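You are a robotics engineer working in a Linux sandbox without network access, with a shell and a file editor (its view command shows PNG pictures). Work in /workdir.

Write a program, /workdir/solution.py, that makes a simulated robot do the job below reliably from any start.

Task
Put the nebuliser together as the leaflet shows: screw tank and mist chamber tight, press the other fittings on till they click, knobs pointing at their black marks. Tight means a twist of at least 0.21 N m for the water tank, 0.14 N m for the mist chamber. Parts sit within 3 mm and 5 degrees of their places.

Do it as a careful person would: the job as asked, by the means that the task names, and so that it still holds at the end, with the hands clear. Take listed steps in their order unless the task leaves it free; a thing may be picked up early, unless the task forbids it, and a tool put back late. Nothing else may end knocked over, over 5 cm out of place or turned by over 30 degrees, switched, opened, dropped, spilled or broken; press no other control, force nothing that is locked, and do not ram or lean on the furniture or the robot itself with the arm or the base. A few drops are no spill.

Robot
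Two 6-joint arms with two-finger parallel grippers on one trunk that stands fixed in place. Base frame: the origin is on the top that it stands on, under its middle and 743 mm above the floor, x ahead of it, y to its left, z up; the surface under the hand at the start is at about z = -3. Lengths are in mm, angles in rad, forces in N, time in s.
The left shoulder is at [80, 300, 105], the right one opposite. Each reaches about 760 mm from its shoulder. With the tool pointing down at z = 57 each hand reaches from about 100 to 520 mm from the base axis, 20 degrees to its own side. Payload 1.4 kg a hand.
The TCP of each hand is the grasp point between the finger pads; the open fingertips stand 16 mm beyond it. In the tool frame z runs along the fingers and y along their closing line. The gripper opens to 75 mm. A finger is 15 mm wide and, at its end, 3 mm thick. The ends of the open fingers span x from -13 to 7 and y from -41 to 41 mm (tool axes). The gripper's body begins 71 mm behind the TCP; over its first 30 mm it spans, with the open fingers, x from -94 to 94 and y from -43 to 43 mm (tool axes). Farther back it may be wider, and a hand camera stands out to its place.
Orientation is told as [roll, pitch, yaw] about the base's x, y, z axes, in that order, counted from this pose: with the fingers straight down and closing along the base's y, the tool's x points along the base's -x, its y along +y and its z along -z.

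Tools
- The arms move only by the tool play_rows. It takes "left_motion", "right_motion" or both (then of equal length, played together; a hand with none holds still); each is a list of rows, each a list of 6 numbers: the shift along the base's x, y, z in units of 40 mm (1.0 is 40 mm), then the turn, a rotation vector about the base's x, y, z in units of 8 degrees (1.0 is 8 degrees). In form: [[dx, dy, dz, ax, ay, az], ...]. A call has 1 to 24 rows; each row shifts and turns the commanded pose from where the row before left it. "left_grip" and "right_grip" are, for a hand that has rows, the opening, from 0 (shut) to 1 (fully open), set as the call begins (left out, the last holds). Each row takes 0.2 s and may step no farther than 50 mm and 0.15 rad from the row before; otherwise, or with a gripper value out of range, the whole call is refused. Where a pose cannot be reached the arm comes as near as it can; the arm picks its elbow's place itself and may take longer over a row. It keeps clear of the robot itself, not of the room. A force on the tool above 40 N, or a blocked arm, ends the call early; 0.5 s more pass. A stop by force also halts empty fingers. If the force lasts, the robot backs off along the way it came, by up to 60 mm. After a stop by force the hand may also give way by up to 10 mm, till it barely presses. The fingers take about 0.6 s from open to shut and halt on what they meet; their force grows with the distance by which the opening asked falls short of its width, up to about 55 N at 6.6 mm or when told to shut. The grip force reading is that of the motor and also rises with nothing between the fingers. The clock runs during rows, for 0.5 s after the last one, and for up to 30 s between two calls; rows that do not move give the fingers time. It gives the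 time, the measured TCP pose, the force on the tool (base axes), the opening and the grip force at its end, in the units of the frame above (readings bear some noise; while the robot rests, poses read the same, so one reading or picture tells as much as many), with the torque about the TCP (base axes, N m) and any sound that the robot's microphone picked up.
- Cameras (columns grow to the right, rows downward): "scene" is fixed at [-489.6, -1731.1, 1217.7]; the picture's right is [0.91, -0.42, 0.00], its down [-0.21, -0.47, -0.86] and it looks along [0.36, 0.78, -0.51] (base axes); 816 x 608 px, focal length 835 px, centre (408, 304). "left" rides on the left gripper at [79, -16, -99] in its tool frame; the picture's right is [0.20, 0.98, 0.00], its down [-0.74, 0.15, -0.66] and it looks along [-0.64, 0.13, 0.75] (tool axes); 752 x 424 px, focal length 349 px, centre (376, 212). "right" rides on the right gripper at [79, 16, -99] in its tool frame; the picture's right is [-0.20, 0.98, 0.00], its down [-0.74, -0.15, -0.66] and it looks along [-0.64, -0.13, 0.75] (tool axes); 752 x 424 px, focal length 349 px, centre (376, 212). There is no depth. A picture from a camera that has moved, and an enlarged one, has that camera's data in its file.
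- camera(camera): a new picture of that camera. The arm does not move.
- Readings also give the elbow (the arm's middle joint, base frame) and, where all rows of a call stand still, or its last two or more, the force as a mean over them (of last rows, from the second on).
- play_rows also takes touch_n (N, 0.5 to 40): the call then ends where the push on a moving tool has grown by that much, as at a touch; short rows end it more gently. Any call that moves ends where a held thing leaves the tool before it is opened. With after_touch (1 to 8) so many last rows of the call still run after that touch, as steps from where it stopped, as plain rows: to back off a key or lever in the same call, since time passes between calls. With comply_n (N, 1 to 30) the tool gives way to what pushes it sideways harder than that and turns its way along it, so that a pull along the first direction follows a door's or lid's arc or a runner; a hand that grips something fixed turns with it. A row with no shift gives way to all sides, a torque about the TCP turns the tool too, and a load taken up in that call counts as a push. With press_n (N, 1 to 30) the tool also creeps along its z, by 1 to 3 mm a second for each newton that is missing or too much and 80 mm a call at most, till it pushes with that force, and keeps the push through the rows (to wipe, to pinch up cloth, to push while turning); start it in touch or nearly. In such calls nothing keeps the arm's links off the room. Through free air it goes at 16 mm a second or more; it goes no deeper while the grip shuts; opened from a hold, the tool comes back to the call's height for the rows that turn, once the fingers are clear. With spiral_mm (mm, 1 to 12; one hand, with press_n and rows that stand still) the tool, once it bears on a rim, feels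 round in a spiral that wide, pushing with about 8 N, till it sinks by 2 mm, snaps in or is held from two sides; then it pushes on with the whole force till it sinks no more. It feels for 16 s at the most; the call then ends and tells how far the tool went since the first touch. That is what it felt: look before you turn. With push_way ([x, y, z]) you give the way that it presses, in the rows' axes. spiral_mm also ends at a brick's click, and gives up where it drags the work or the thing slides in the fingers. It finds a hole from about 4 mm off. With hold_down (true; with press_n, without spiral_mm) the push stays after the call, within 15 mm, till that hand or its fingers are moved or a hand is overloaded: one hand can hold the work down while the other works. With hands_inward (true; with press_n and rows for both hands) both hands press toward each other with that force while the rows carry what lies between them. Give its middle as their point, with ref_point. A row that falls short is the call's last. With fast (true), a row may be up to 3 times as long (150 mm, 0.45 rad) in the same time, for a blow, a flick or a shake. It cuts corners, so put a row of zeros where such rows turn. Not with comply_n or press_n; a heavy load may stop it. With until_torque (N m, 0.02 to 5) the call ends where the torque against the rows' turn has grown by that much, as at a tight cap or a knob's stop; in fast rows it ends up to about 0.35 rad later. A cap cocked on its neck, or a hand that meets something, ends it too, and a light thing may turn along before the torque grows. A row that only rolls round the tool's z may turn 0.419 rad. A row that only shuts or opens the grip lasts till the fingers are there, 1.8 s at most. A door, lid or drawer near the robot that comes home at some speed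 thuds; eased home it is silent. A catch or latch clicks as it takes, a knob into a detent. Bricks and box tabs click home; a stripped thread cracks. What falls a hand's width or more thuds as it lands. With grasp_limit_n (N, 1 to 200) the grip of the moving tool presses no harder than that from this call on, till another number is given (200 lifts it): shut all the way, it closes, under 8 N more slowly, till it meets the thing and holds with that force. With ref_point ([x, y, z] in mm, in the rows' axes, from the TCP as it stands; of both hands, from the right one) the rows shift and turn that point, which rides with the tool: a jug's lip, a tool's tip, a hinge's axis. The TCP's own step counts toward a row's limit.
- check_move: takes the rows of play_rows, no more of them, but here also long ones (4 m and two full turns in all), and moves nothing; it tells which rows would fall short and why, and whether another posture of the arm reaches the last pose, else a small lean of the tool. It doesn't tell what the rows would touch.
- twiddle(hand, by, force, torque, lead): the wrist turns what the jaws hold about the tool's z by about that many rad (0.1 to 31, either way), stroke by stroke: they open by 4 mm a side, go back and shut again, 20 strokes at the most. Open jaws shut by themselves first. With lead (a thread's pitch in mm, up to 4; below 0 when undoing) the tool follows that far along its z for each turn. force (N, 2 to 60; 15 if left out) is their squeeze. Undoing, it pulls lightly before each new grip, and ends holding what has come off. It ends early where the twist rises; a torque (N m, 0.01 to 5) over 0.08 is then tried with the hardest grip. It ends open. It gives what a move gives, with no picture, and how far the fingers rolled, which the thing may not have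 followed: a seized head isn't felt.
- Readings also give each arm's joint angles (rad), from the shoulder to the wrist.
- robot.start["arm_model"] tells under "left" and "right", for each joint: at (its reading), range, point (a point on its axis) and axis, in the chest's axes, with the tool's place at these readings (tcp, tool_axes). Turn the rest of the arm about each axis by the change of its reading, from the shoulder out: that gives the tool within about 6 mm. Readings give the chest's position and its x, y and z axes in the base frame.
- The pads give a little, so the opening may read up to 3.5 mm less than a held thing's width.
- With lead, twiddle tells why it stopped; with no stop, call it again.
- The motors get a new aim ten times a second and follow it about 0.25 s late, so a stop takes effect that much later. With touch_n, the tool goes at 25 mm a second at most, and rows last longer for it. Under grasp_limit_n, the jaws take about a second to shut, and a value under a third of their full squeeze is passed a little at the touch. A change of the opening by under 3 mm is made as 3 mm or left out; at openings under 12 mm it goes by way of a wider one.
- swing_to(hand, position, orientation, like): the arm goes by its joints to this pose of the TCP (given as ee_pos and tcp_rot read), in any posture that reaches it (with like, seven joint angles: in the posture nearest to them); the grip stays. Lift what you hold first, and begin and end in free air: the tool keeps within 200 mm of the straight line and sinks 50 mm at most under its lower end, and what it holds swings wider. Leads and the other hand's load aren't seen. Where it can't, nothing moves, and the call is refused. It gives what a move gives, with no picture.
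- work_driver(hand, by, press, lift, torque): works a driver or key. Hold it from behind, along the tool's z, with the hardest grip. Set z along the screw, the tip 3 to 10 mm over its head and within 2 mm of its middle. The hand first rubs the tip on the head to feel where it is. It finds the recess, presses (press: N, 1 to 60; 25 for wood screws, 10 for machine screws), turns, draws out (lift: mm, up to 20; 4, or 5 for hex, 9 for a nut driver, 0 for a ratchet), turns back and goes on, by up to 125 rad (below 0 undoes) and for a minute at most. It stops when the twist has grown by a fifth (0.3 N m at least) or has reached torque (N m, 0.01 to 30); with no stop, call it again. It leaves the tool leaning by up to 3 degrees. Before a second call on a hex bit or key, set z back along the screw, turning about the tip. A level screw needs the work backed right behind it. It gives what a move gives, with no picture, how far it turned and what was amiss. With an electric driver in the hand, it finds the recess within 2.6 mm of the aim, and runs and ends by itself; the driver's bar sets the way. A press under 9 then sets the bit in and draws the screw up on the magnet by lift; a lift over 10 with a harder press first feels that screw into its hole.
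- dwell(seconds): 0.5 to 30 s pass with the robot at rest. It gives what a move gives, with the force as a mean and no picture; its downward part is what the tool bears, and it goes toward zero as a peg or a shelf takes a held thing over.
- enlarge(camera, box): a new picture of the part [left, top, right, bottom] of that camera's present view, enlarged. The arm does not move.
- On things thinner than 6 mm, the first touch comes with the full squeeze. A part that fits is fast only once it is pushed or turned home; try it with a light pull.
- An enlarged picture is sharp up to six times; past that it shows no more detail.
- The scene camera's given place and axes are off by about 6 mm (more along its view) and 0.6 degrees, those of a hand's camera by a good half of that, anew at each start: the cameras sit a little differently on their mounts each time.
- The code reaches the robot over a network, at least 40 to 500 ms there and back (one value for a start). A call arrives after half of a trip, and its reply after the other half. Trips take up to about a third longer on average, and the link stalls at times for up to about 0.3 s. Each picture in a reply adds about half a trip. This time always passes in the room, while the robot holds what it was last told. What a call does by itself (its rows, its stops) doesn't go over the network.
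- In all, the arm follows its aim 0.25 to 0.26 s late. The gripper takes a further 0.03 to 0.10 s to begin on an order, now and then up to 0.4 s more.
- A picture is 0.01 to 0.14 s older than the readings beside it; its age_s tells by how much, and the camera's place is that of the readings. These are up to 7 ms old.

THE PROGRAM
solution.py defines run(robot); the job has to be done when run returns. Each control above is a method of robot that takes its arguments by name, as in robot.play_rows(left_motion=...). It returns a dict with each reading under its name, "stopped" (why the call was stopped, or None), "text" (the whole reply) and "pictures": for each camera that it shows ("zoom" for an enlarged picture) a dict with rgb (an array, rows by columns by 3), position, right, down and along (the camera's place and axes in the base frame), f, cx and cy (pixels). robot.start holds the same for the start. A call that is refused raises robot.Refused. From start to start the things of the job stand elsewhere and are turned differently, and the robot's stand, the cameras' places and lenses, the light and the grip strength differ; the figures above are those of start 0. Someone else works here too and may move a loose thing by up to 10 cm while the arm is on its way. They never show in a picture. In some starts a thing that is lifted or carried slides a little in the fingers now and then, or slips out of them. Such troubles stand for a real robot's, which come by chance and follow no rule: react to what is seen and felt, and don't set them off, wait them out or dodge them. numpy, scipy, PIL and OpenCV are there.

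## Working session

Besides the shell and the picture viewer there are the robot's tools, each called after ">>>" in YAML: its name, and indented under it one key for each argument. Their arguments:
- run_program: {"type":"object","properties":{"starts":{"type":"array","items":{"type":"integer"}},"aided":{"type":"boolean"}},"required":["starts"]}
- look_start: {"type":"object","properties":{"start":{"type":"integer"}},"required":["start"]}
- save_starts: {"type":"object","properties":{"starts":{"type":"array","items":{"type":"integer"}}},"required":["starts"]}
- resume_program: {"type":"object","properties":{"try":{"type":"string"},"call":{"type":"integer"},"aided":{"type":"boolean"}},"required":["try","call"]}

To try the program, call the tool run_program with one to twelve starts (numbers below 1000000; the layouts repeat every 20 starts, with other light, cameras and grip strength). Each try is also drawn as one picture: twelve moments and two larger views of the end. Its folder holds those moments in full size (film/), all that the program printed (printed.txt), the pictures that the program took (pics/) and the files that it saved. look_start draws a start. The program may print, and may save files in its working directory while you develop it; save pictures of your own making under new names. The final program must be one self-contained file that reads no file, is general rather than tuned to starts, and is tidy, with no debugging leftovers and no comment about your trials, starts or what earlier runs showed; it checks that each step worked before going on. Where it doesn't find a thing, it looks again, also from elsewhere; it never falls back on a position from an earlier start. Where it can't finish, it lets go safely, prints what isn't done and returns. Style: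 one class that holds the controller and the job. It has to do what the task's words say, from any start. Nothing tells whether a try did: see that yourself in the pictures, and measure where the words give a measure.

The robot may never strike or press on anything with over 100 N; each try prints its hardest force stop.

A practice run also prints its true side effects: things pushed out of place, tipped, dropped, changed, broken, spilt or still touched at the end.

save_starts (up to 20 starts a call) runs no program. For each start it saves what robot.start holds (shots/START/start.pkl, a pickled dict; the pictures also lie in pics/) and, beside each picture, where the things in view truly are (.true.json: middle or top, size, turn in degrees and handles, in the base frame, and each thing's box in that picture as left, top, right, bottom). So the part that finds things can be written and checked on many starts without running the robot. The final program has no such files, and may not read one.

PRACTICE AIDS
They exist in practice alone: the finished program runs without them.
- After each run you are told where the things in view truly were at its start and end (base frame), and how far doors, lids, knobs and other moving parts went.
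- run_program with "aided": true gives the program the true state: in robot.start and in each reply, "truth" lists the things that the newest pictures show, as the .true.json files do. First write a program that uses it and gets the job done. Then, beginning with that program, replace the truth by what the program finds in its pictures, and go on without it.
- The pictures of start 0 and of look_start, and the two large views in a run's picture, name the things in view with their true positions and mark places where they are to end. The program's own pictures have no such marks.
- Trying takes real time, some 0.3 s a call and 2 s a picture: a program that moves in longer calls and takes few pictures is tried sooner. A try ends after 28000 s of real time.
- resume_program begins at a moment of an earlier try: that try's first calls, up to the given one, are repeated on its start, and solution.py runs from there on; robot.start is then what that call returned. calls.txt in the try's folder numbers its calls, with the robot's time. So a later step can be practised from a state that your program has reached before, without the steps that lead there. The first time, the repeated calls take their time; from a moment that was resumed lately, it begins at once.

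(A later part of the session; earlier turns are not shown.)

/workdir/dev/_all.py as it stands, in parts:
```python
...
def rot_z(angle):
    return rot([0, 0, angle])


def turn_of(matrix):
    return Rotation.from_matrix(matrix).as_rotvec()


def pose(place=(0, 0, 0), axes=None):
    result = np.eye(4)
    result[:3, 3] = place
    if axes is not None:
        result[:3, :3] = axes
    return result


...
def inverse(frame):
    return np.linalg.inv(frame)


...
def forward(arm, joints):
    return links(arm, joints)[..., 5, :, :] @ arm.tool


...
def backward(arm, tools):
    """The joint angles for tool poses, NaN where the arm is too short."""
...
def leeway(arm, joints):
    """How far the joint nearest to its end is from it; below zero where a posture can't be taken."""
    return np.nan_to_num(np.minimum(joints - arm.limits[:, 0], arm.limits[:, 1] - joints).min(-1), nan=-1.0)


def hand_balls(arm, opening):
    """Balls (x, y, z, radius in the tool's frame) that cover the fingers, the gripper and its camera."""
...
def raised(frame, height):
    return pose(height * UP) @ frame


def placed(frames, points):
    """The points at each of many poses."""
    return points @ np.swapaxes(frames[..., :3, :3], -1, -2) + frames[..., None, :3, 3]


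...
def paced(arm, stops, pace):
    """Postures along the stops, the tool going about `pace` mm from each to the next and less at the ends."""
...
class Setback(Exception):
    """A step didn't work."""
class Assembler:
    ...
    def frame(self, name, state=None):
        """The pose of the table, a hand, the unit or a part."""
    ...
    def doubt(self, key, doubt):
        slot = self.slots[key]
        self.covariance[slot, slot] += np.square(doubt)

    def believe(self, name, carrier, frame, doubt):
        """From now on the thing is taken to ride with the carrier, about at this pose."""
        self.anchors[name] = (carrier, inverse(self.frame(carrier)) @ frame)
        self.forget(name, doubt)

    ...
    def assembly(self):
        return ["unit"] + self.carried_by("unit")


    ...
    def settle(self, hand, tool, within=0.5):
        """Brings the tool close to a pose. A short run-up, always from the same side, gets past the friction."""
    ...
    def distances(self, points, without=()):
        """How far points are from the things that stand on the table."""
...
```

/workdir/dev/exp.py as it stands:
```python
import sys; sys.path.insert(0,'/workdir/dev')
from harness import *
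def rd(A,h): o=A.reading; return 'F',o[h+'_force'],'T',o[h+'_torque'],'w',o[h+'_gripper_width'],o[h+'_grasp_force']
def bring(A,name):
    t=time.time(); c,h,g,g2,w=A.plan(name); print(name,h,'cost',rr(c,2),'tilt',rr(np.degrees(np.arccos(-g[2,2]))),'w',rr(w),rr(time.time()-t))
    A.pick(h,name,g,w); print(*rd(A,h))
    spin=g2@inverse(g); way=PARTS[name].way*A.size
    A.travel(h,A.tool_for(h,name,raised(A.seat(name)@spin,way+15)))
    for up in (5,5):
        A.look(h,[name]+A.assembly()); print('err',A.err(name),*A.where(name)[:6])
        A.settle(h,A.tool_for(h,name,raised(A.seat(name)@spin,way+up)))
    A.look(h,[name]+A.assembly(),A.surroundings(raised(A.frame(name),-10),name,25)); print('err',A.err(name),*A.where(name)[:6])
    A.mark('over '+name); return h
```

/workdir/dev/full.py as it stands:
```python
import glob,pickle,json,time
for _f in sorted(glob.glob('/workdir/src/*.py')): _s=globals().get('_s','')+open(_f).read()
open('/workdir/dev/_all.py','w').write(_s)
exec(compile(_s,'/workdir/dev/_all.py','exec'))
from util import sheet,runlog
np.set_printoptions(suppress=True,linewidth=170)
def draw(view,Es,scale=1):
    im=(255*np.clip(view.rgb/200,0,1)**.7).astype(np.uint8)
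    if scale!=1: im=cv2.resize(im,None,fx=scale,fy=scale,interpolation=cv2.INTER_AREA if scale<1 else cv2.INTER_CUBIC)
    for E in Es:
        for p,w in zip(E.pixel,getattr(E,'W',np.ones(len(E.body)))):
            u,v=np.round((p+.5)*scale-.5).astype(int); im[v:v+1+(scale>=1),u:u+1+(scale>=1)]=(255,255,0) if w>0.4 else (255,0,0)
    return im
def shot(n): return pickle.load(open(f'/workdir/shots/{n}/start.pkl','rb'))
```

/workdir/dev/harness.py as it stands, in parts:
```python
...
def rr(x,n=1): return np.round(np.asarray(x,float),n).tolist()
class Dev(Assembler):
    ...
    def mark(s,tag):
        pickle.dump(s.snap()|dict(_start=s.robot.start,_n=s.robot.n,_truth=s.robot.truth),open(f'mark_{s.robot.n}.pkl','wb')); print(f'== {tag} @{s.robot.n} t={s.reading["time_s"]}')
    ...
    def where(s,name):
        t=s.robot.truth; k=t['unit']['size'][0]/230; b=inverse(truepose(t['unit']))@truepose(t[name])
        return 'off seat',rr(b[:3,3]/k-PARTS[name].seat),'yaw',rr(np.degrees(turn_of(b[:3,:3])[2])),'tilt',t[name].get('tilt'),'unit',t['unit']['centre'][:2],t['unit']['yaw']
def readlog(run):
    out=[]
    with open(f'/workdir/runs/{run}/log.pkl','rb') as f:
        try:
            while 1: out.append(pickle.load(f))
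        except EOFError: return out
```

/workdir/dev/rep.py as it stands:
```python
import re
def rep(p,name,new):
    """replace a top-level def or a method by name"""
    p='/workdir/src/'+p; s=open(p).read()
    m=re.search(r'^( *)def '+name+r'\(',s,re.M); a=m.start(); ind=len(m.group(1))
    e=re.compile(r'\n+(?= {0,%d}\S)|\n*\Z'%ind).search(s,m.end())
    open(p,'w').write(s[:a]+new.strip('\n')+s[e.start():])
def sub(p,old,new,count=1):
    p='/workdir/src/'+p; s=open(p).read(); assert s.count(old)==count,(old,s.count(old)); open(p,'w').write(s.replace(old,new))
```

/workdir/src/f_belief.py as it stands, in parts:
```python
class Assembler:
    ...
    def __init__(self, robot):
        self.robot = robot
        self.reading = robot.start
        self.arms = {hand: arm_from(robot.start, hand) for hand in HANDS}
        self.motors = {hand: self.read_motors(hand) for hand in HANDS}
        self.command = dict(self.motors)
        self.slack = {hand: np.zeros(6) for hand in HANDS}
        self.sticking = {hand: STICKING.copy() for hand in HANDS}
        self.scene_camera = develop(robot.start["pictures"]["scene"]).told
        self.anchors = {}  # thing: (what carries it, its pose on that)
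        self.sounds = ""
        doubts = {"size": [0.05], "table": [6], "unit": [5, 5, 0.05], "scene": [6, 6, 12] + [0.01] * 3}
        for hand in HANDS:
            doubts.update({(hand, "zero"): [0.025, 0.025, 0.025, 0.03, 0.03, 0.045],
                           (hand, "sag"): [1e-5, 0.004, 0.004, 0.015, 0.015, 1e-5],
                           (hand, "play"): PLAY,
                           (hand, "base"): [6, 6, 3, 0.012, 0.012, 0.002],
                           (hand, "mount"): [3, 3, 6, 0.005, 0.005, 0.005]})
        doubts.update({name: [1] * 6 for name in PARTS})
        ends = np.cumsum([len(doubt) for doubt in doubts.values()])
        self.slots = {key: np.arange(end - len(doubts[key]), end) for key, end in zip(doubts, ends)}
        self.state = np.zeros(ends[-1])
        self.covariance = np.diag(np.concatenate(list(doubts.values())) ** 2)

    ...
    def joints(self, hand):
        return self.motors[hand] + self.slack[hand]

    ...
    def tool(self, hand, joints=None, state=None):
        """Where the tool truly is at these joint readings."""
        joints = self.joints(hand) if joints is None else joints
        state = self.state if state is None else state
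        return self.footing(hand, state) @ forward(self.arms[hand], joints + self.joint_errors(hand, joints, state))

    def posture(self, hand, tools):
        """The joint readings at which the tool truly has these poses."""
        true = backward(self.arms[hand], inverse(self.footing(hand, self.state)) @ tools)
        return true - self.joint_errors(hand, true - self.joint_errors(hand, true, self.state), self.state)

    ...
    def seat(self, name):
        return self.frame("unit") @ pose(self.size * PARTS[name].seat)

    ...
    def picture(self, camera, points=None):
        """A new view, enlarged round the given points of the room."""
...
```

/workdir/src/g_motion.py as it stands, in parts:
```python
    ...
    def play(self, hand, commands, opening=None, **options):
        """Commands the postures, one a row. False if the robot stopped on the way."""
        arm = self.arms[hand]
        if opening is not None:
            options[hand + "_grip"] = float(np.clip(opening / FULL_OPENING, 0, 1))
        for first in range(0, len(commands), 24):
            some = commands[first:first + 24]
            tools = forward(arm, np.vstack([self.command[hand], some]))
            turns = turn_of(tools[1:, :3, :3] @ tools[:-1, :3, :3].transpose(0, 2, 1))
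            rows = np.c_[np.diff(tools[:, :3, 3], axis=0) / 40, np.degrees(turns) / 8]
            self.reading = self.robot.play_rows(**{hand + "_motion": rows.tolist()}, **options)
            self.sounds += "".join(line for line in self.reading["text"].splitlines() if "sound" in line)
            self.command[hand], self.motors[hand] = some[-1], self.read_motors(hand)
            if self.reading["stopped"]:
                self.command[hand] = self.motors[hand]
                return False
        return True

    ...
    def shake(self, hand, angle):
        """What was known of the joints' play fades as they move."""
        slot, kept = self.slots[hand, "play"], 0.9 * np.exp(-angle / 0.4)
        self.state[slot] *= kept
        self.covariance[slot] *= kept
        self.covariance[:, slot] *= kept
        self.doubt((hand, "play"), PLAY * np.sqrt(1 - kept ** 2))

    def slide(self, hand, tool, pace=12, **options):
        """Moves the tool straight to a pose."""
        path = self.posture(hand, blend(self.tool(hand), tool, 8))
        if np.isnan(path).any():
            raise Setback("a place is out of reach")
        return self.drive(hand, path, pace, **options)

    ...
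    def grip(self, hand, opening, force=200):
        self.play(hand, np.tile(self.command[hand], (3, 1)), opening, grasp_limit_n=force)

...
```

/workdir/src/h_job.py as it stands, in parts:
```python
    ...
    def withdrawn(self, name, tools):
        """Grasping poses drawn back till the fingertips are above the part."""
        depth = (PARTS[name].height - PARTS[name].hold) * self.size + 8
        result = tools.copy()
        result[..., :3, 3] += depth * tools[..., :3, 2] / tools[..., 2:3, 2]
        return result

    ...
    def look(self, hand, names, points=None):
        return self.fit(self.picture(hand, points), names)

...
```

>>> resume_program:
  try: "013_start2"
  call: 38
  aided: true

```text
start 2: the program ran to its end; ended at 96 s after 15 calls; force stops 0; side effects: nb unit is still touched; nb tank is still touched; picture: runs/014_start2/film.png
truly, at the start (base frame, mm): nebuliser unit middle [258.0, 79.0, 33.0], turned 49.0 degrees; dose cup middle [318.0, 302.0, 21.0], turned -103.0 degrees; mist baffle middle [395.0, 350.0, 29.0], turned -103.0 degrees; air filter middle [216.0, -178.0, 15.0], turned -103.0 degrees; water tank middle [471.0, 394.0, 23.0], turned -103.0 degrees; mist chamber middle [347.0, 427.0, 35.0], turned -103.0 degrees; pleated tube middle [444.0, 273.0, 25.0], turned -103.0 degrees; mouthpiece middle [345.0, -142.0, 18.0], turned -103.0 degrees; filter cover middle [241.0, -113.0, 17.0], turned -103.0 degrees; battery pack middle [327.0, -259.0, 27.0], turned -83.0 degrees; timer knob middle [189.0, -243.0, 10.0], turned -78.0 degrees; mist knob middle [257.0, -256.0, 10.0], turned -138.0 degrees; chamber tray middle [394.0, 345.0, 5.0], turned -103.0 degrees; controls tray middle [274.0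, -191.0, 3.0], turned -103.0 degrees; nebuliser leaflet middle [576.0, 44.0, 129.0], turned -102.0 degrees
truly, at the end (base frame, mm): nebuliser unit middle [264.0, 77.0, 33.0], turned 44.0 degrees; dose cup middle [318.0, 302.0, 21.0], turned -103.0 degrees; air filter middle [216.0, -178.0, 15.0], turned -103.0 degrees; water tank middle [215.0, 29.0, 75.0], turned 45.0 degrees; pleated tube middle [444.0, 273.0, 25.0], turned -103.0 degrees; mouthpiece middle [345.0, -142.0, 18.0], turned -103.0 degrees; filter cover middle [241.0, -113.0, 17.0], turned -103.0 degrees; battery pack middle [327.0, -259.0, 27.0], turned -83.0 degrees; timer knob middle [189.0, -243.0, 10.0], turned -78.0 degrees; mist knob middle [257.0, -256.0, 10.0], turned -138.0 degrees; controls tray middle [274.0, -191.0, 3.0], turned -103.0 degrees; nebuliser leaflet middle [576.0, 44.0, 129.0], turned -102.0 degrees; chamber tray middle [394.0, 345.0, 5.0], turned -103.0 degrees
[-0.55, -0.3, -0.04, 0.2, 0.31, 0.41, 0.5, 0.59, 0.65, 0.68, 0.69, 0.67, 0.63, 0.56, 0.47, 0.37, 0.27, 0.09, -0.17, -0.43, -0.67]
20 [-0.2, -0.1, -0.6] [0.5, -1.7, 7.8] 0.17 1.1
40 [0.4, -0.2, -0.9] [-1.0, 1.3, 6.2] 0.13 1.8
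60 [1.0, -0.2, -1.3] [-2.3, 1.0, 4.9] 0.15 1.8
off seat [-0.0, -0.1, 3.1] yaw 79.0 tilt 0 unit [258.0, 79.0] 49.0
== stroke @42 t=76.0
   #48 stopped in row 5 (left hand): the held thing left the tool; the commanded pose is now the measured one ['stopped in row 5 (left hand): the held thing left the tool; the commanded pose is now the measured one']
80 [-3.8, -0.3, -4.2] [0.1, 0.0, 0.0] -0.08 4.8
100 [-2.5, 1.6, -4.6] [-0.7, -1.4, 3.3] 0.12 1.0
120 [-1.5, 2.6, -4.8] [1.7, -2.6, 5.4] 0.11 1.1
140 [-1.0, 2.9, -5.1] [-0.7, 3.6, 3.5] 0.24 1.5
160 [1.7, 4.7, -5.0] [-5.6, 6.0, 0.0] 0.94 6.8
off seat [0.1, -0.5, 2.1] yaw 1.0 tilt 0 unit [264.0, 77.0] 44.0
== stroke @53 t=96.1
```

```bash
cd /workdir/dev && cat > plays.py <<'E'
from harness import *
import sys
for e in readlog(sys.argv[1]):
    if e['kind']=='play' and int(sys.argv[2])<=e['n']<=int(sys.argv[3]):
        o=e['reading']; h=e['hand']; print(e['n'],len(e['commands']),o['time_s'],o[h+'_ee_pos'],o[h+'_force'],o[h+'_torque'],o[h+'_gripper_width'],o[h+'_grasp_force'],(o['stopped'] or '')[:40])
E
python plays.py 014_start2 41 60; ls ../runs/014_start2/film ../runs/014_start2/pics
```

```text
41 6 76.0 [215.5, 37.0, 84.0] [-2.3, 1.0, 4.9] [0.45, 0.52, 0.15] 58.9 32.6 
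43 2 77.2 [215.8, 37.6, 84.2] [0.6, -2.9, 7.4] [0.34, 0.01, -0.02] 59.2 32.4 
44 3 78.7 [216.4, 36.3, 83.5] [1.2, -1.7, 3.8] [0.15, 0.02, 0.07] 72.0 0.1 
46 25 85.0 [214.9, 34.6, 76.8] [-2.1, 3.4, -1.9] [-0.06, -0.02, -0.06] 72.0 0.1 
47 3 86.5 [214.9, 34.5, 76.8] [-0.7, 2.3, -0.9] [-0.09, 0.12, -0.15] 70.4 55.6 
48 6 88.5 [211.9, 36.0, 79.4] [0.1, 0.0, 0.0] [-0.01, 0.14, -0.08] 59.2 55.1 stopped in row 5 (left hand): the held t
49 7 90.6 [212.7, 37.9, 78.6] [-0.7, -1.4, 3.3] [-0.03, 0.02, 0.12] 59.2 55.1 
50 6 92.4 [213.2, 38.9, 78.4] [1.7, -2.6, 5.4] [0.11, 0.42, 0.11] 59.2 54.9 
51 6 94.2 [213.4, 39.4, 78.2] [-0.7, 3.6, 3.5] [-0.04, 0.58, 0.24] 59.2 54.9 
52 6 96.1 [215.8, 41.3, 78.5] [-5.6, 6.0, 0.0] [-0.15, -0.2, 0.94] 59.2 55.1 
../runs/014_start2/film:
00_29s.png
01_34s.png
02_40s.png
03_50s.png
04_57s.png
05_63s.png
06_70s.png
07_76s.png
08_84s.png
09_91s.png
10_96s.png
11_96s.png

../runs/014_start2/pics:
050_left.json
050_left.png
055_left.json
055_left.png
069_left.json
069_left.png
```

```bash
cd /workdir/dev && python - <<'E'
from rep import *
rep('g_motion.py','drive','''
    def drive(self, hand, path, pace=30, opening=None, press=None, **options):
        """Leads the arm through the postures, commanding ahead of them by what its friction holds back.

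        In touch with something, `press` tells by how many mm the command lies below the tool."""
        arm, before = self.arms[hand], self.motors[hand]
        path = paced(arm, np.vstack([self.joints(hand), path]), pace)
        wake = path.copy()
        for row in range(1, len(path)):
            wake[row] = np.clip(wake[row - 1], path[row] - 0.006, path[row] + 0.006)
        heading = np.sign(path - wake) * np.clip(abs(path - wake) / 0.0012 - 0.5, 0, 1)
        commands = (path + heading * (STICKING + BACKLASH) - (1 - abs(heading)) * self.slack[hand])[1:]
        if press:
            commands = backward(arm, raised(forward(arm, commands), -press))
        done = self.play(hand, np.vstack([commands, commands[-1]]), opening, **options)
        after, far = self.motors[hand], np.ptp(path, axis=0) > 0.015
        self.lag = (self.command[hand] - after, heading[-1], after - before)
        self.slack[hand] = np.clip(np.where(far, wake[-1] - path[-1], path[0] - after), -BACKLASH, BACKLASH)
        if done and press is None:
            moved = (abs(np.diff(path, axis=0)).sum(0) > 0.008) | (abs(after - before) > 0.002)
            lead = np.clip(self.command[hand] - after, -STICKING, STICKING)
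            self.command[hand] = after + np.where(moved & (abs(heading[-1]) == 1), heading[-1] * STICKING, lead)
        self.shake(hand, np.ptp(path, axis=0).max())
        return done
''')
sub('f_belief.py','''        self.sticking = {hand: STICKING.copy() for hand in HANDS}
''','')
sub('g_motion.py','''        arm = self.arms[hand]
        if opening is not None:
''','''        arm = self.arms[hand]
        if np.isnan(commands).any():
            raise Setback("a place is out of reach")
        if opening is not None:
''')
E
cd .. && cat > solution.py <<'E'
import sys; sys.path.insert(0,'/workdir/dev')
from exp import *
def run(robot):
    A=Dev(robot,'/workdir/runs/013_start2/mark_36.pkl'); h='left'; name='water tank'; arm=A.arms[h]
    A.slide(h,raised(A.tool(h),-14),4,press=8)
    def about(a,T): c=A.seat(name)[:3,3]; return pose(c)@pose(axes=rot_z(a))@pose(-c)@T
    T0=A.tool(h); z0=T0[2,3]
    a=0; tot=0; over=0
    for stroke in range(5):
        while a>-1.25 and over<7:
            d=30 if tot<200 else 10 if not over else 5
            a-=np.radians(d); tot+=d; T=about(a,T0); T[2,3]=A.tool(h)[2,3]
            A.slide(h,T,press=8); o=A.reading
            print(tot,rr(A.tool(h)[2,3]-z0),o[h+'_force'],o[h+'_torque'][2],rr(np.degrees(turn_of(A.tool(h)[:3,:3]@T[:3,:3].T)[2])))
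            if over or abs(o[h+'_torque'][2])>0.3: over+=1; A.picture(h); print(*A.where(name))
        A.mark('stroke')
        if over>=7: break
        T0[2,3]=A.tool(h)[2,3]; A.slide(h,A.tool(h),press=0); A.grip(h,72)
        A.drive(h,A.posture(h,np.array([about(x,T0) for x in np.linspace(a,1.3,10)]))); a=1.3; A.grip(h,0,200); print(*rd(A,h))
E
```

```text
(no output)
```

>>> resume_program:
  try: "013_start2"
  call: 36
  aided: true

```text
start 2: the program ran to its end; ended at 145 s after 45 calls; force stops 0; side effects: nb tank is still touched; picture: runs/015_start2/film.png
truly, at the start (base frame, mm): nebuliser unit middle [258.0, 79.0, 33.0], turned 49.0 degrees; dose cup middle [318.0, 302.0, 21.0], turned -103.0 degrees; mist baffle middle [395.0, 350.0, 29.0], turned -103.0 degrees; air filter middle [216.0, -178.0, 15.0], turned -103.0 degrees; water tank middle [471.0, 394.0, 23.0], turned -103.0 degrees; mist chamber middle [347.0, 427.0, 35.0], turned -103.0 degrees; pleated tube middle [444.0, 273.0, 25.0], turned -103.0 degrees; mouthpiece middle [345.0, -142.0, 18.0], turned -103.0 degrees; filter cover middle [241.0, -113.0, 17.0], turned -103.0 degrees; battery pack middle [327.0, -259.0, 27.0], turned -83.0 degrees; timer knob middle [189.0, -243.0, 10.0], turned -78.0 degrees; mist knob middle [257.0, -256.0, 10.0], turned -138.0 degrees; chamber tray middle [394.0, 345.0, 5.0], turned -103.0 degrees; controls tray middle [274.0, -191.0, 3.0], turned -103.0 degrees; nebuliser leaflet middle [576.0, 44.0, 129.0], turned -102.0 degrees
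truly, at the end (base frame, mm): nebuliser unit middle [261.0, 79.0, 33.0], turned 46.0 degrees; dose cup middle [318.0, 302.0, 21.0], turned -103.0 degrees; air filter middle [216.0, -178.0, 15.0], turned -103.0 degrees; water tank middle [213.0, 30.0, 73.0], turned -169.0 degrees; mouthpiece middle [345.0, -142.0, 18.0], turned -103.0 degrees; filter cover middle [241.0, -113.0, 17.0], turned -103.0 degrees; battery pack middle [327.0, -259.0, 27.0], turned -83.0 degrees; timer knob middle [189.0, -243.0, 10.0], turned -78.0 degrees; mist knob middle [257.0, -256.0, 10.0], turned -138.0 degrees; controls tray middle [274.0, -191.0, 3.0], turned -103.0 degrees; nebuliser leaflet middle [576.0, 44.0, 129.0], turned -102.0 degrees; chamber tray middle [394.0, 345.0, 5.0], turned -103.0 degrees
30 -0.5 [-2.7, 3.6, 3.3] 0.09 1.1
60 -1.0 [-3.2, 4.3, 1.4] 0.09 0.9
90 -1.5 [-1.4, 0.6, 2.6] 0.11 1.4
== stroke @40 t=77.1
F [-0.6, 3.9, -0.3] T [-0.39, -0.18, -0.08] w 58.2 55.1
120 -1.2 [-0.1, -1.2, 4.7] 0.03 0.0
150 -1.3 [0.0, -1.6, 4.7] 0.1 0.9
180 -2.1 [-3.3, 4.1, 2.1] 0.12 1.2
210 -2.4 [-2.0, 2.1, 2.6] 0.1 1.7
220 -2.7 [-0.5, 2.5, 3.7] 0.08 2.4
230 -2.7 [1.3, 2.3, 4.0] 0.09 2.5
240 -2.7 [0.6, 2.4, 3.2] 0.09 2.1
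== stroke @52 t=104.5
F [-3.2, 4.6, -0.6] T [-0.57, -0.31, -0.06] w 59.2 54.8
250 -2.4 [1.0, -5.0, 7.6] 0.08 -0.1
260 -2.5 [0.2, -4.4, 6.6] 0.07 0.2
270 -2.5 [-0.4, -0.9, 5.1] 0.08 0.4
280 -2.7 [0.0, -2.7, 7.0] 0.11 0.6
290 -2.7 [-1.1, -0.9, 4.0] 0.09 0.7
300 -2.9 [-1.7, -0.5, 5.5] 0.09 0.7
310 -3.0 [-3.5, 2.5, 3.4] 0.15 1.0
320 -3.1 [-0.6, -0.6, 3.8] 0.12 1.2
330 -3.4 [-0.6, 0.9, 5.0] 0.13 1.0
340 -3.5 [-4.1, 3.2, 2.2] 0.29 1.9
350 -3.6 [-3.0, 4.0, 3.2] 0.37 2.5
off seat [-0.0, -1.3, 0.3] yaw 155.0 tilt 0 unit [258.0, 79.0] 48.0
355 -3.7 [-2.2, 1.7, 2.6] 0.41 3.0
off seat [-0.0, -1.3, 0.3] yaw 151.0 tilt 0 unit [258.0, 79.0] 48.0
360 -3.8 [-3.1, 2.3, 2.9] 0.41 2.9
off seat [-0.0, -1.3, 0.3] yaw 146.0 tilt 0 unit [258.0, 79.0] 48.0
365 -4.0 [-5.8, 2.8, 2.3] 1.21 6.4
off seat [-0.0, -1.3, 0.3] yaw 145.0 tilt 0 unit [258.0, 79.0] 48.0
370 -4.1 [-4.4, 2.9, 3.1] 0.86 4.7
off seat [-0.0, -1.3, 0.3] yaw 145.0 tilt 0 unit [258.0, 79.0] 48.0
375 -4.3 [-8.4, 1.6, 1.2] 1.42 7.1
off seat [-0.0, -1.3, 0.3] yaw 145.0 tilt 0 unit [258.0, 79.0] 48.0
380 -4.3 [-5.8, -0.1, 2.9] 1.71 8.3
off seat [0.1, 0.5, 0.3] yaw 145.0 tilt 0 unit [261.0, 79.0] 46.0
== stroke @81 t=145.2
```

```bash
cd /workdir/dev
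cat >> ../src/h_job.py <<'E'

    def twist(self, hand):
        return self.reading[hand + "_torque"][2]

    def push(self, hand):
        return self.reading[hand + "_force"][2]

    def screw(self, hand, name, width):
        """Turns the held part clockwise about its own axis, stroke by stroke, till it is tight."""
        part, arm, opening = PARTS[name], self.arms[hand], min(width + 12, FULL_OPENING)
        axis, first = pose(self.seat(name)[:3, 3] * [1, 1, 0]), self.tool(hand)

        def arc(angles):
            level = raised(first, self.tool(hand)[2, 3] - first[2, 3])
            return np.array([axis @ pose(axes=rot_z(angle)) @ inverse(axis) @ level for angle in angles])

        def angle_now():
            return turn_of(self.tool(hand)[:3, :3] @ first[:3, :3].T)[2]

        def sweep(angle, **options):
            return self.drive(hand, self.posture(hand, arc(np.linspace(angle_now(), angle, 24)[1:])), **options)

        angles, balls = np.linspace(-2.5, 2.5, 51), hand_balls(arm, opening)
        room = (self.distances(placed(arc(angles), balls[:, :3]), [name]) - balls[:, 3] + 8 * (balls[:, 2] > 5)).min(1)
        blocked = angles[(room < 4) | (leeway(arm, self.posture(hand, arc(angles))) < 0.08)]
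        low, high = blocked[blocked < -0.15].max(initial=-2.5) + 0.1, blocked[blocked > 0.15].min(initial=2.5) - 0.1
        turned_by, snug = 0.0, False
        while turned_by < 16:
            before = angle_now()
            if before < low + 0.1:
                self.slide(hand, self.tool(hand), press=0)
                self.grip(hand, opening)
                sweep(min(high, low + 1.0) if snug else high)
                self.settle(hand, arc([angle_now()])[0], 1.2)
                self.grip(hand, 0)
                continue
            if snug:
                sweep(before - 0.09, press=6)
            else:
                sweep(low, press=8, until_torque=0.2)
            turned_by += max(before - angle_now(), 0.05)
            print('  turn', round(np.degrees(turned_by)), round(self.tool(hand)[2, 3] - first[2, 3], 1), self.twist(hand), self.reading[hand + "_force"])
            if snug and self.twist(hand) > part.twist + 0.3:
                return
            snug = self.twist(hand) > 0.2 or bool(self.reading["stopped"])
        raise Setback("it doesn't get tight")

    def press_home(self, hand, name):
        for depth in (12, 20, 28, 36, 44, 52):
            self.slide(hand, self.tool(hand), press=depth)
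            print('  press', depth, np.round(self.frame(name)[:3, 3] - self.seat(name)[:3, 3], 1), self.reading[hand + "_force"])
            if "click" in self.reading["text"] or self.push(hand) > 30:
                return

    def release(self, hand, name, width):
        self.slide(hand, self.tool(hand), press=0)
        self.grip(hand, width + 10)
        self.slide(hand, self.withdrawn(name, self.tool(hand)))
E
cat >> exp.py <<'E'
def finish(A,h,name):
    P=PARTS[name]; w=A.opening(h)+1
    A.slide(h,raised(A.tool(h),A.seat(name)[2,3]-A.frame(name)[2,3]+(4 if P.fit=='screw' else 0)),4,press=4); print(*rd(A,h)); A.picture(h); print(*A.where(name)[:6])
    if P.fit=='screw': A.screw(h,name,w)
    else: A.press_home(h,name)
    A.believe(name,'unit',A.seat(name),[.3,.3,1.5,.005,.005,.03 if P.keyed else 1e-3]); A.doubt('unit',[1.5,1.5,.02])
    A.release(h,name,w); A.look(h,A.assembly()); print('END',*A.where(name),rr(A.state[A.slots[name]][:3]/A.size)); A.mark('done '+name)
E
cd .. && cat > solution.py <<'E'
import sys; sys.path.insert(0,'/workdir/dev')
from exp import *
def run(robot):
    A=Dev(robot,'/workdir/runs/013_start2/mark_36.pkl'); A.verbose=False
    finish(A,'left','water tank')
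    for name in list(PARTS)[1:4]: finish(A,bring(A,name),name)
    print('\n'*1+' '*2000)
E
```

```text
(no output)
```

>>> resume_program:
  try: "013_start2"
  call: 36
  aided: true

```text
start 2: the program crashed; ended at 172 s after 54 calls; force stops 0; side effects: nb tank is still touched; nb cup is still touched; picture: runs/016_start2/film.png
truly, at the start (base frame, mm): nebuliser unit middle [258.0, 79.0, 33.0], turned 49.0 degrees; dose cup middle [318.0, 302.0, 21.0], turned -103.0 degrees; mist baffle middle [395.0, 350.0, 29.0], turned -103.0 degrees; air filter middle [216.0, -178.0, 15.0], turned -103.0 degrees; water tank middle [471.0, 394.0, 23.0], turned -103.0 degrees; mist chamber middle [347.0, 427.0, 35.0], turned -103.0 degrees; pleated tube middle [444.0, 273.0, 25.0], turned -103.0 degrees; mouthpiece middle [345.0, -142.0, 18.0], turned -103.0 degrees; filter cover middle [241.0, -113.0, 17.0], turned -103.0 degrees; battery pack middle [327.0, -259.0, 27.0], turned -83.0 degrees; timer knob middle [189.0, -243.0, 10.0], turned -78.0 degrees; mist knob middle [257.0, -256.0, 10.0], turned -138.0 degrees; chamber tray middle [394.0, 345.0, 5.0], turned -103.0 degrees; controls tray middle [274.0, -191.0, 3.0], turned -103.0 degrees; nebuliser leaflet middle [576.0, 44.0, 129.0], turned -102.0 degrees
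truly, at the end (base frame, mm): nebuliser unit middle [258.0, 79.0, 33.0], turned 48.0 degrees; dose cup middle [212.0, 26.0, 88.0], turned -162.0 degrees; mist baffle middle [395.0, 350.0, 29.0], turned -103.0 degrees; air filter middle [216.0, -178.0, 15.0], turned -103.0 degrees; water tank middle [213.0, 27.0, 73.0], turned -166.0 degrees; mist chamber middle [347.0, 427.0, 35.0], turned -103.0 degrees; pleated tube middle [444.0, 273.0, 25.0], turned -103.0 degrees; mouthpiece middle [345.0, -142.0, 18.0], turned -103.0 degrees; filter cover middle [241.0, -113.0, 17.0], turned -103.0 degrees; battery pack middle [327.0, -259.0, 27.0], turned -83.0 degrees; timer knob middle [189.0, -243.0, 10.0], turned -78.0 degrees; mist knob middle [257.0, -256.0, 10.0], turned -138.0 degrees; controls tray middle [274.0, -191.0, 3.0], turned -103.0 degrees; nebuliser leaflet middle [576.0, 44.0, 129.0], turned -102.0 degrees; chamber tray middle [394.0, 345.0, 5.0], turned -103.0 degrees
] w 49.3 34.8
err [0.3, -0.4, -0.5, 0.2, 1] off seat [0.1, 1.4, 43.9] yaw 150.0 tilt 1
err [0.4, -0.3, -0.8, 0.1, 1] off seat [-0.6, 0.7, 31.8] yaw 150.0 tilt 1
err [0.4, -0.3, -0.8, 0.1, 1] off seat [-0.6, 0.7, 31.8] yaw 150.0 tilt 1
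== over dose cup @81 t=161.3
F [3.4, -3.1, 4.1] T [0.09, 0.01, -0.03] w 49.3 34.9
off seat [-0.6, -0.6, 0.1] yaw 150.0 tilt 1
  press 12 [ 0.9 -3.1 -1.5] [0.3, -1.8, 7.4]
  press 20 [ 1.7 -4.3 -1.8] [0.2, 0.5, 12.2]
  press 28 [ 2.9 -6.7 -2. ] [-2.5, 3.0, 16.0]
  press 36 [ 4.  -8.6 -2.9] [-3.0, 6.2, 18.7]
  press 44 [  5.1 -10.6  -4.7] [-5.6, 9.4, 24.6]
  press 52 [  5.9 -13.6  -4.6] [-8.7, 15.6, 31.7]
Traceback (most recent call last):
  File "solution.py", line 6, in run
    for name in list(PARTS)[1:4]: finish(A,bring(A,name),name)
                                  ~~~~~~^^^^^^^^^^^^^^^^^^^^^^
  File "/workdir/dev/exp.py", line 20, in finish
    A.release(h,name,w); A.look(h,A.assembly()); print('END',*A.where(name),rr(A.state[A.slots[name]][:3]/A.size)); A.mark('done '+name)
    ~~~~~~~~~^^^^^^^^^^
  File "/workdir/dev/_all.py", line 1141, in release
    self.slide(hand, self.tool(hand), press=0)
    ~~~~~~~~~~^^^^^^^^^^^^^^^^^^^^^^^^^^^^^^^^
  File "/workdir/dev/_all.py", line 929, in slide
    return self.drive(hand, path, pace, **options)
           ~~~~~~~~~~^^^^^^^^^^^^^^^^^^^^^^^^^^^^^
  File "/workdir/dev/_all.py", line 905, in drive
    done = self.play(hand, np.vstack([commands, commands[-1]]), opening, **options)
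  File "/workdir/dev/harness.py", line 44, in play
    c0=s.command[hand]; m0=s.motors[hand]; r=super().play(hand,commands,*a,**k)
                                             ~~~~~~~~~~~~^^^^^^^^^^^^^^^^^^^^^^
  File "/workdir/dev/_all.py", line 884, in play
    self.reading = self.robot.play_rows(**{hand + "_motion": rows.tolist()}, **options)
                   ~~~~~~~~~~~~~~~~~~~~^^^^^^^^^^^^^^^^^^^^^^^^^^^^^^^^^^^^^^^^^^^^^^^^
  File "/workdir/dev/harness.py", line 11, in g
    s.n+=1; o=f(**kw); s.upd(o); s.last=o
              ~^^^^^^
Refused: row 1 steps farther than a row can; nothing moved
```

```bash
cd /workdir && grep -v '^ *$' runs/016_start2/printed.txt | cut -c1-200
```

```text
F [-0.9, -1.6, 5.4] T [0.3, -0.27, 0.01] w 59.2 32.2
off seat [-0.0, -0.1, 4.0] yaw 137.0 tilt 0
  turn 107 -1.6 0.05 [-3.0, 1.7, 0.9]
  turn 317 -1.7 0.15 [1.5, -3.2, 6.1]
   #54 stopped in row 3 (left hand): the torque grew by the amount asked; the commanded pose is now the measured one ['stopped in row 3 (left hand): the torque grew by the amount asked; the commanded 
  turn 322 -0.9 -0.12 [0.5, 1.7, -0.5]
  turn 326 -1.3 0.08 [0.5, -4.6, 5.2]
   #56 stopped in row 3 (left hand): the torque grew by the amount asked; the commanded pose is now the measured one ['stopped in row 3 (left hand): the torque grew by the amount asked; the commanded 
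  turn 329 -1.1 -0.1 [1.9, 0.6, 1.0]
  turn 333 -1.2 0.16 [1.2, -4.1, 6.9]
   #58 stopped in row 5 (left hand): the torque grew by the amount asked; the commanded pose is now the measured one ['stopped in row 5 (left hand): the torque grew by the amount asked; the commanded 
  turn 346 -1.4 -0.31 [-0.4, 3.7, 0.3]
  turn 349 -1.5 0.35 [2.2, -6.9, 6.9]
  turn 352 -1.5 0.37 [0.9, -6.0, 6.3]
  turn 355 -1.6 0.59 [0.3, -7.3, 7.0]
END off seat [-0.0, -1.3, 0.3] yaw 146.0 tilt 0 unit [258.0, 79.0] 48.0 [-0.0, 0.0, 0.7]
== done water tank @65 t=136.4
dose cup left cost 0.22 tilt 20.0 w 48.1 0.2
F [-0.4, -0.4, -3.2] T [0.0, -0.06, 0.03] w 49.3 34.8
err [0.3, -0.4, -0.5, 0.2, 1] off seat [0.1, 1.4, 43.9] yaw 150.0 tilt 1
err [0.4, -0.3, -0.8, 0.1, 1] off seat [-0.6, 0.7, 31.8] yaw 150.0 tilt 1
err [0.4, -0.3, -0.8, 0.1, 1] off seat [-0.6, 0.7, 31.8] yaw 150.0 tilt 1
== over dose cup @81 t=161.3
F [3.4, -3.1, 4.1] T [0.09, 0.01, -0.03] w 49.3 34.9
off seat [-0.6, -0.6, 0.1] yaw 150.0 tilt 1
  press 12 [ 0.9 -3.1 -1.5] [0.3, -1.8, 7.4]
  press 20 [ 1.7 -4.3 -1.8] [0.2, 0.5, 12.2]
  press 28 [ 2.9 -6.7 -2. ] [-2.5, 3.0, 16.0]
  press 36 [ 4.  -8.6 -2.9] [-3.0, 6.2, 18.7]
  press 44 [  5.1 -10.6  -4.7] [-5.6, 9.4, 24.6]
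  press 52 [  5.9 -13.6  -4.6] [-8.7, 15.6, 31.7]
Traceback (most recent call last):
  File "solution.py", line 6, in run
    for name in list(PARTS)[1:4]: finish(A,bring(A,name),name)
                                  ~~~~~~^^^^^^^^^^^^^^^^^^^^^^
  File "/workdir/dev/exp.py", line 20, in finish
    A.release(h,name,w); A.look(h,A.assembly()); print('END',*A.where(name),rr(A.state[A.slots[name]][:3]/A.size)); A.mark('done '+name)
    ~~~~~~~~~^^^^^^^^^^
  File "/workdir/dev/_all.py", line 1141, in release
    self.slide(hand, self.tool(hand), press=0)
    ~~~~~~~~~~^^^^^^^^^^^^^^^^^^^^^^^^^^^^^^^^
  File "/workdir/dev/_all.py", line 929, in slide
    return self.drive(hand, path, pace, **options)
           ~~~~~~~~~~^^^^^^^^^^^^^^^^^^^^^^^^^^^^^
  File "/workdir/dev/_all.py", line 905, in drive
    done = self.play(hand, np.vstack([commands, commands[-1]]), opening, **options)
  File "/workdir/dev/harness.py", line 44, in play
    c0=s.command[hand]; m0=s.motors[hand]; r=super().play(hand,commands,*a,**k)
                                             ~~~~~~~~~~~~^^^^^^^^^^^^^^^^^^^^^^
  File "/workdir/dev/_all.py", line 884, in play
    self.reading = self.robot.play_rows(**{hand + "_motion": rows.tolist()}, **options)
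                   ~~~~~~~~~~~~~~~~~~~~^^^^^^^^^^^^^^^^^^^^^^^^^^^^^^^^^^^^^^^^^^^^^^^^
  File "/workdir/dev/harness.py", line 11, in g
    s.n+=1; o=f(**kw); s.upd(o); s.last=o
              ~^^^^^^
Refused: row 1 steps farther than a row can; nothing moved
```

```bash
cd /workdir/dev && sed -i "s/o\[h+'_ee_pos'\],/o[h+'_ee_pos'],o[h+'_tcp_rot'],/" plays.py && python plays.py 016_start2 80 92; python - <<'E'
from harness import *
L=readlog('016_start2')
for e in L:
    if e['kind']=='pic' and e['n']==83: print(e['snap']['reading']['text']); print(e['truth']['dose cup'],e['truth']['unit'],e['truth']['water tank'])
    if e['kind']=='play' and 82<=e['n']: print(e['n'],rr(1000*(e['commands'][-1]-e['m1']),0),rr(1000*(e['m1']-e['m0']),0))
E
```

```text
82 12 165.0 [213.6, 34.7, 112.3] [-0.016, -0.33, -0.969] [3.4, -3.1, 4.1] [0.09, 0.01, -0.03] 49.3 34.9 
84 2 166.3 [213.3, 34.7, 111.3] [-0.018, -0.351, -0.967] [0.3, -1.8, 7.4] [0.05, 0.14, -0.05] 49.3 35.2 
85 2 167.4 [213.6, 35.0, 110.6] [-0.021, -0.382, -0.965] [0.2, 0.5, 12.2] [-0.03, 0.24, -0.03] 49.3 35.0 
86 2 168.4 [213.5, 34.6, 109.6] [-0.026, -0.433, -0.961] [-2.5, 3.0, 16.0] [0.08, 0.12, -0.04] 49.3 35.3 
87 2 169.5 [213.1, 34.9, 107.6] [-0.033, -0.49, -0.96] [-3.0, 6.2, 18.7] [0.16, -0.06, -0.01] 49.3 35.5 
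88 2 170.6 [212.7, 35.2, 104.5] [-0.038, -0.551, -0.956] [-5.6, 9.4, 24.6] [0.02, -0.05, 0.05] 49.3 35.6 
89 2 171.6 [212.5, 35.6, 102.7] [-0.051, -0.63, -0.951] [-8.7, 15.6, 31.7] [0.08, -0.14, 0.1] 49.3 35.1 
82 [-1.0, -1.0, 17.0, -9.0, -1.0, 4.0] [6.0, -1.0, 137.0, -144.0, 1.0, 0.0]
time_s: 165.0
left_ee_pos: [213.6, 34.7, 112.3]
left_tcp_rot: [-0.016, -0.33, -0.969]
left_force: [3.4, -3.1, 4.1]
left_torque: [0.09, 0.01, -0.03]
left_gripper_width: 49.3
left_grasp_force: 34.9
left_joint angles: [1.04, -0.005, 0.0, 1.876, 0.941, 1.58, 0.068]
left_elbow: [68.9, 284.0, 369.0]
right_ee_pos: [250.6, -394.6, 198.7]
right_tcp_rot: [-0.026, -0.37, -0.375]
right_force: [0.6, 0.7, 0.0]
right_torque: [-0.01, -0.02, 0.0]
right_gripper_width: 74.9
right_grasp_force: 0.0
right_joint angles: [-0.447, -0.351, 0.0, 1.815, 1.306, 1.571, -0.066]
right_elbow: [-4.0, -269.0, 353.0]
left joints allow a turn about the tool's z of: [2.269, -2.094]
chest position: [-0.2, 0.1, 105.1]
chest axes: [[1.0, 0.0, 0.0], [0.0, 1.0, 0.0], [0.0, 0.0, 1.0]]
{'name': 'dose cup', 'centre': [212.0, 27.0, 88.0], 'size': [55.0, 55.0, 41.0], 'yaw': -162.0, 'tilt': 1, 'foot_top_z': [67.0, 109.0]} {'name': 'nebuliser unit', 'centre': [258.0, 79.0, 33.0], 'size': [247.0, 146.0, 73.0], 'yaw': 48.0, 'tilt': 0, 'foot_top_z': [-4.0, 69.0]} {'name': 'water tank', 'centre': [213.0, 27.0, 73.0], 'size': [60.0, 60.0, 45.0], 'yaw': -166.0, 'tilt': 0, 'foot_top_z': [50.0, 95.0]}
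84 [-0.0, 22.0, 18.0, -19.0, 1.0, -1.0] [0.0, -19.0, 26.0, -28.0, -1.0, 1.0]
85 [2.0, 36.0, 36.0, -42.0, 1.0, 1.0] [-2.0, -28.0, 35.0, -38.0, -1.0, -1.0]
86 [-1.0, 58.0, 43.0, -50.0, -0.0, -3.0] [1.0, -44.0, 56.0, -63.0, 0.0, 3.0]
87 [1.0, 74.0, 56.0, -73.0, 3.0, 2.0] [-1.0, -52.0, 68.0, -74.0, -3.0, -2.0]
88 [-1.0, 87.0, 73.0, -99.0, -2.0, -2.0] [1.0, -53.0, 76.0, -84.0, 2.0, 2.0]
89 [3.0, 119.0, 82.0, -121.0, 6.0, 2.0] [-3.0, -68.0, 90.0, -101.0, -6.0, -2.0]
```

View /workdir/runs/016_start2/film.png

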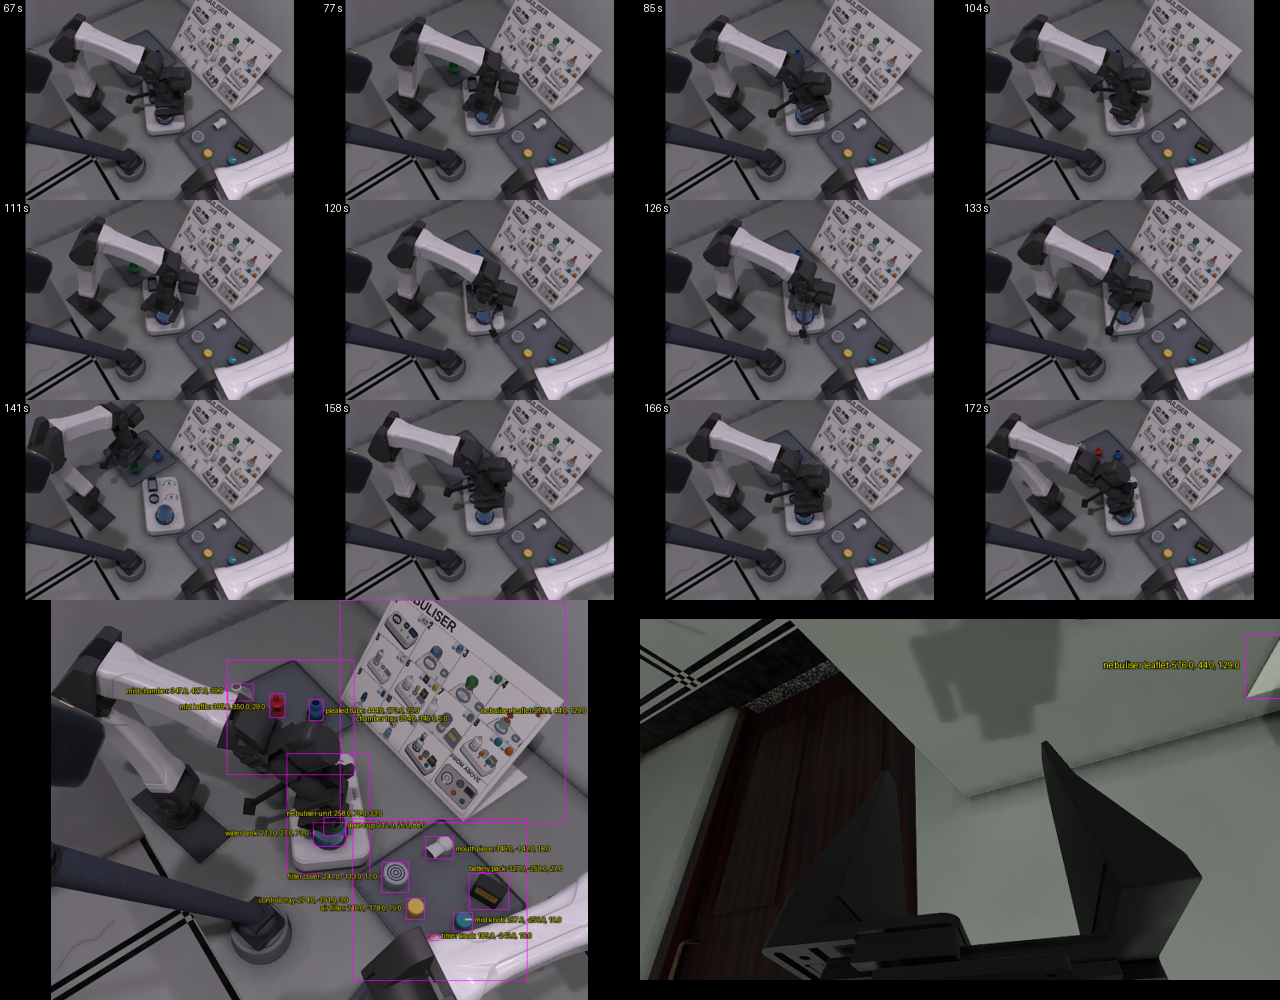

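```bash
cd /workdir/dev && python - <<'E'
from rep import *
rep('h_job.py','press_home','''
    def press_home(self, hand, name):
        arm, rest = self.arms[hand], self.command[hand]
        for depth in (6, 12, 18, 26, 34):
            self.play(hand, np.array([backward(arm, raised(forward(arm, rest), -depth))] * 2))
            print('  press', depth, np.round(self.frame(name)[:3, 3] - self.seat(name)[:3, 3], 1), self.reading[hand + "_force"], self.reading[hand + "_tcp_rot"][1])
            if "click" in self.reading["text"] or self.push(hand) > 26:
                break
        self.play(hand, np.linspace(self.command[hand], rest, 4)[1:])
''')
E
cd .. && cat > solution.py <<'E'
import sys; sys.path.insert(0,'/workdir/dev')
from exp import *
def run(robot):
    A=Dev(robot,'/workdir/runs/016_start2/mark_81.pkl'); A.verbose=False
    try:
        finish(A,'left','dose cup')
        for name in list(PARTS)[2:]: finish(A,bring(A,name),name)
    except Exception: traceback.print_exc(file=sys.stdout)
    print(' '*2500)
E
```

```text
(no output)
```

>>> resume_program:
  try: "016_start2"
  call: 81
  aided: true

```text
start 2: the program ran to its end; ended at 688 s after 304 calls; force stops 0; side effects: none; picture: runs/017_start2/film.png
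truly, at the start (base frame, mm): nebuliser unit middle [258.0, 79.0, 33.0], turned 49.0 degrees; dose cup middle [318.0, 302.0, 21.0], turned -103.0 degrees; mist baffle middle [395.0, 350.0, 29.0], turned -103.0 degrees; air filter middle [216.0, -178.0, 15.0], turned -103.0 degrees; water tank middle [471.0, 394.0, 23.0], turned -103.0 degrees; mist chamber middle [347.0, 427.0, 35.0], turned -103.0 degrees; pleated tube middle [444.0, 273.0, 25.0], turned -103.0 degrees; mouthpiece middle [345.0, -142.0, 18.0], turned -103.0 degrees; filter cover middle [241.0, -113.0, 17.0], turned -103.0 degrees; battery pack middle [327.0, -259.0, 27.0], turned -83.0 degrees; timer knob middle [189.0, -243.0, 10.0], turned -78.0 degrees; mist knob middle [257.0, -256.0, 10.0], turned -138.0 degrees; chamber tray middle [394.0, 345.0, 5.0], turned -103.0 degrees; controls tray middle [274.0, -191.0, 3.0], turned -103.0 degrees; nebuliser leaflet middle [576.0, 44.0, 129.0], turned -102.0 degrees
truly, at the end (base frame, mm): nebuliser unit middle [258.0, 78.0, 33.0], turned 49.0 degrees; dose cup middle [214.0, 27.0, 88.0], turned -161.0 degrees; mist baffle middle [212.0, 27.0, 100.0], turned -168.0 degrees; air filter middle [216.0, -178.0, 15.0], turned -103.0 degrees; water tank middle [213.0, 27.0, 73.0], turned -166.0 degrees; mist chamber middle [213.0, 27.0, 119.0], turned -82.0 degrees; pleated tube middle [214.0, 25.0, 165.0], turned -155.0 degrees; mouthpiece middle [345.0, -142.0, 18.0], turned -103.0 degrees; filter cover middle [243.0, 109.0, 67.0], turned -84.0 degrees; battery pack middle [287.0, 160.0, 83.0], turned 49.0 degrees; timer knob middle [294.0, 64.0, 60.0], turned 50.0 degrees; mist knob middle [340.0, 116.0, 61.0], turned 56.0 degrees; controls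 tray middle [274.0, -191.0, 3.0], turned -103.0 degrees; nebuliser leaflet middle [576.0, 44.0, 129.0], turned -102.0 degrees; chamber tray middle [394.0, 346.0, 5.0], turned -103.0 degrees
```

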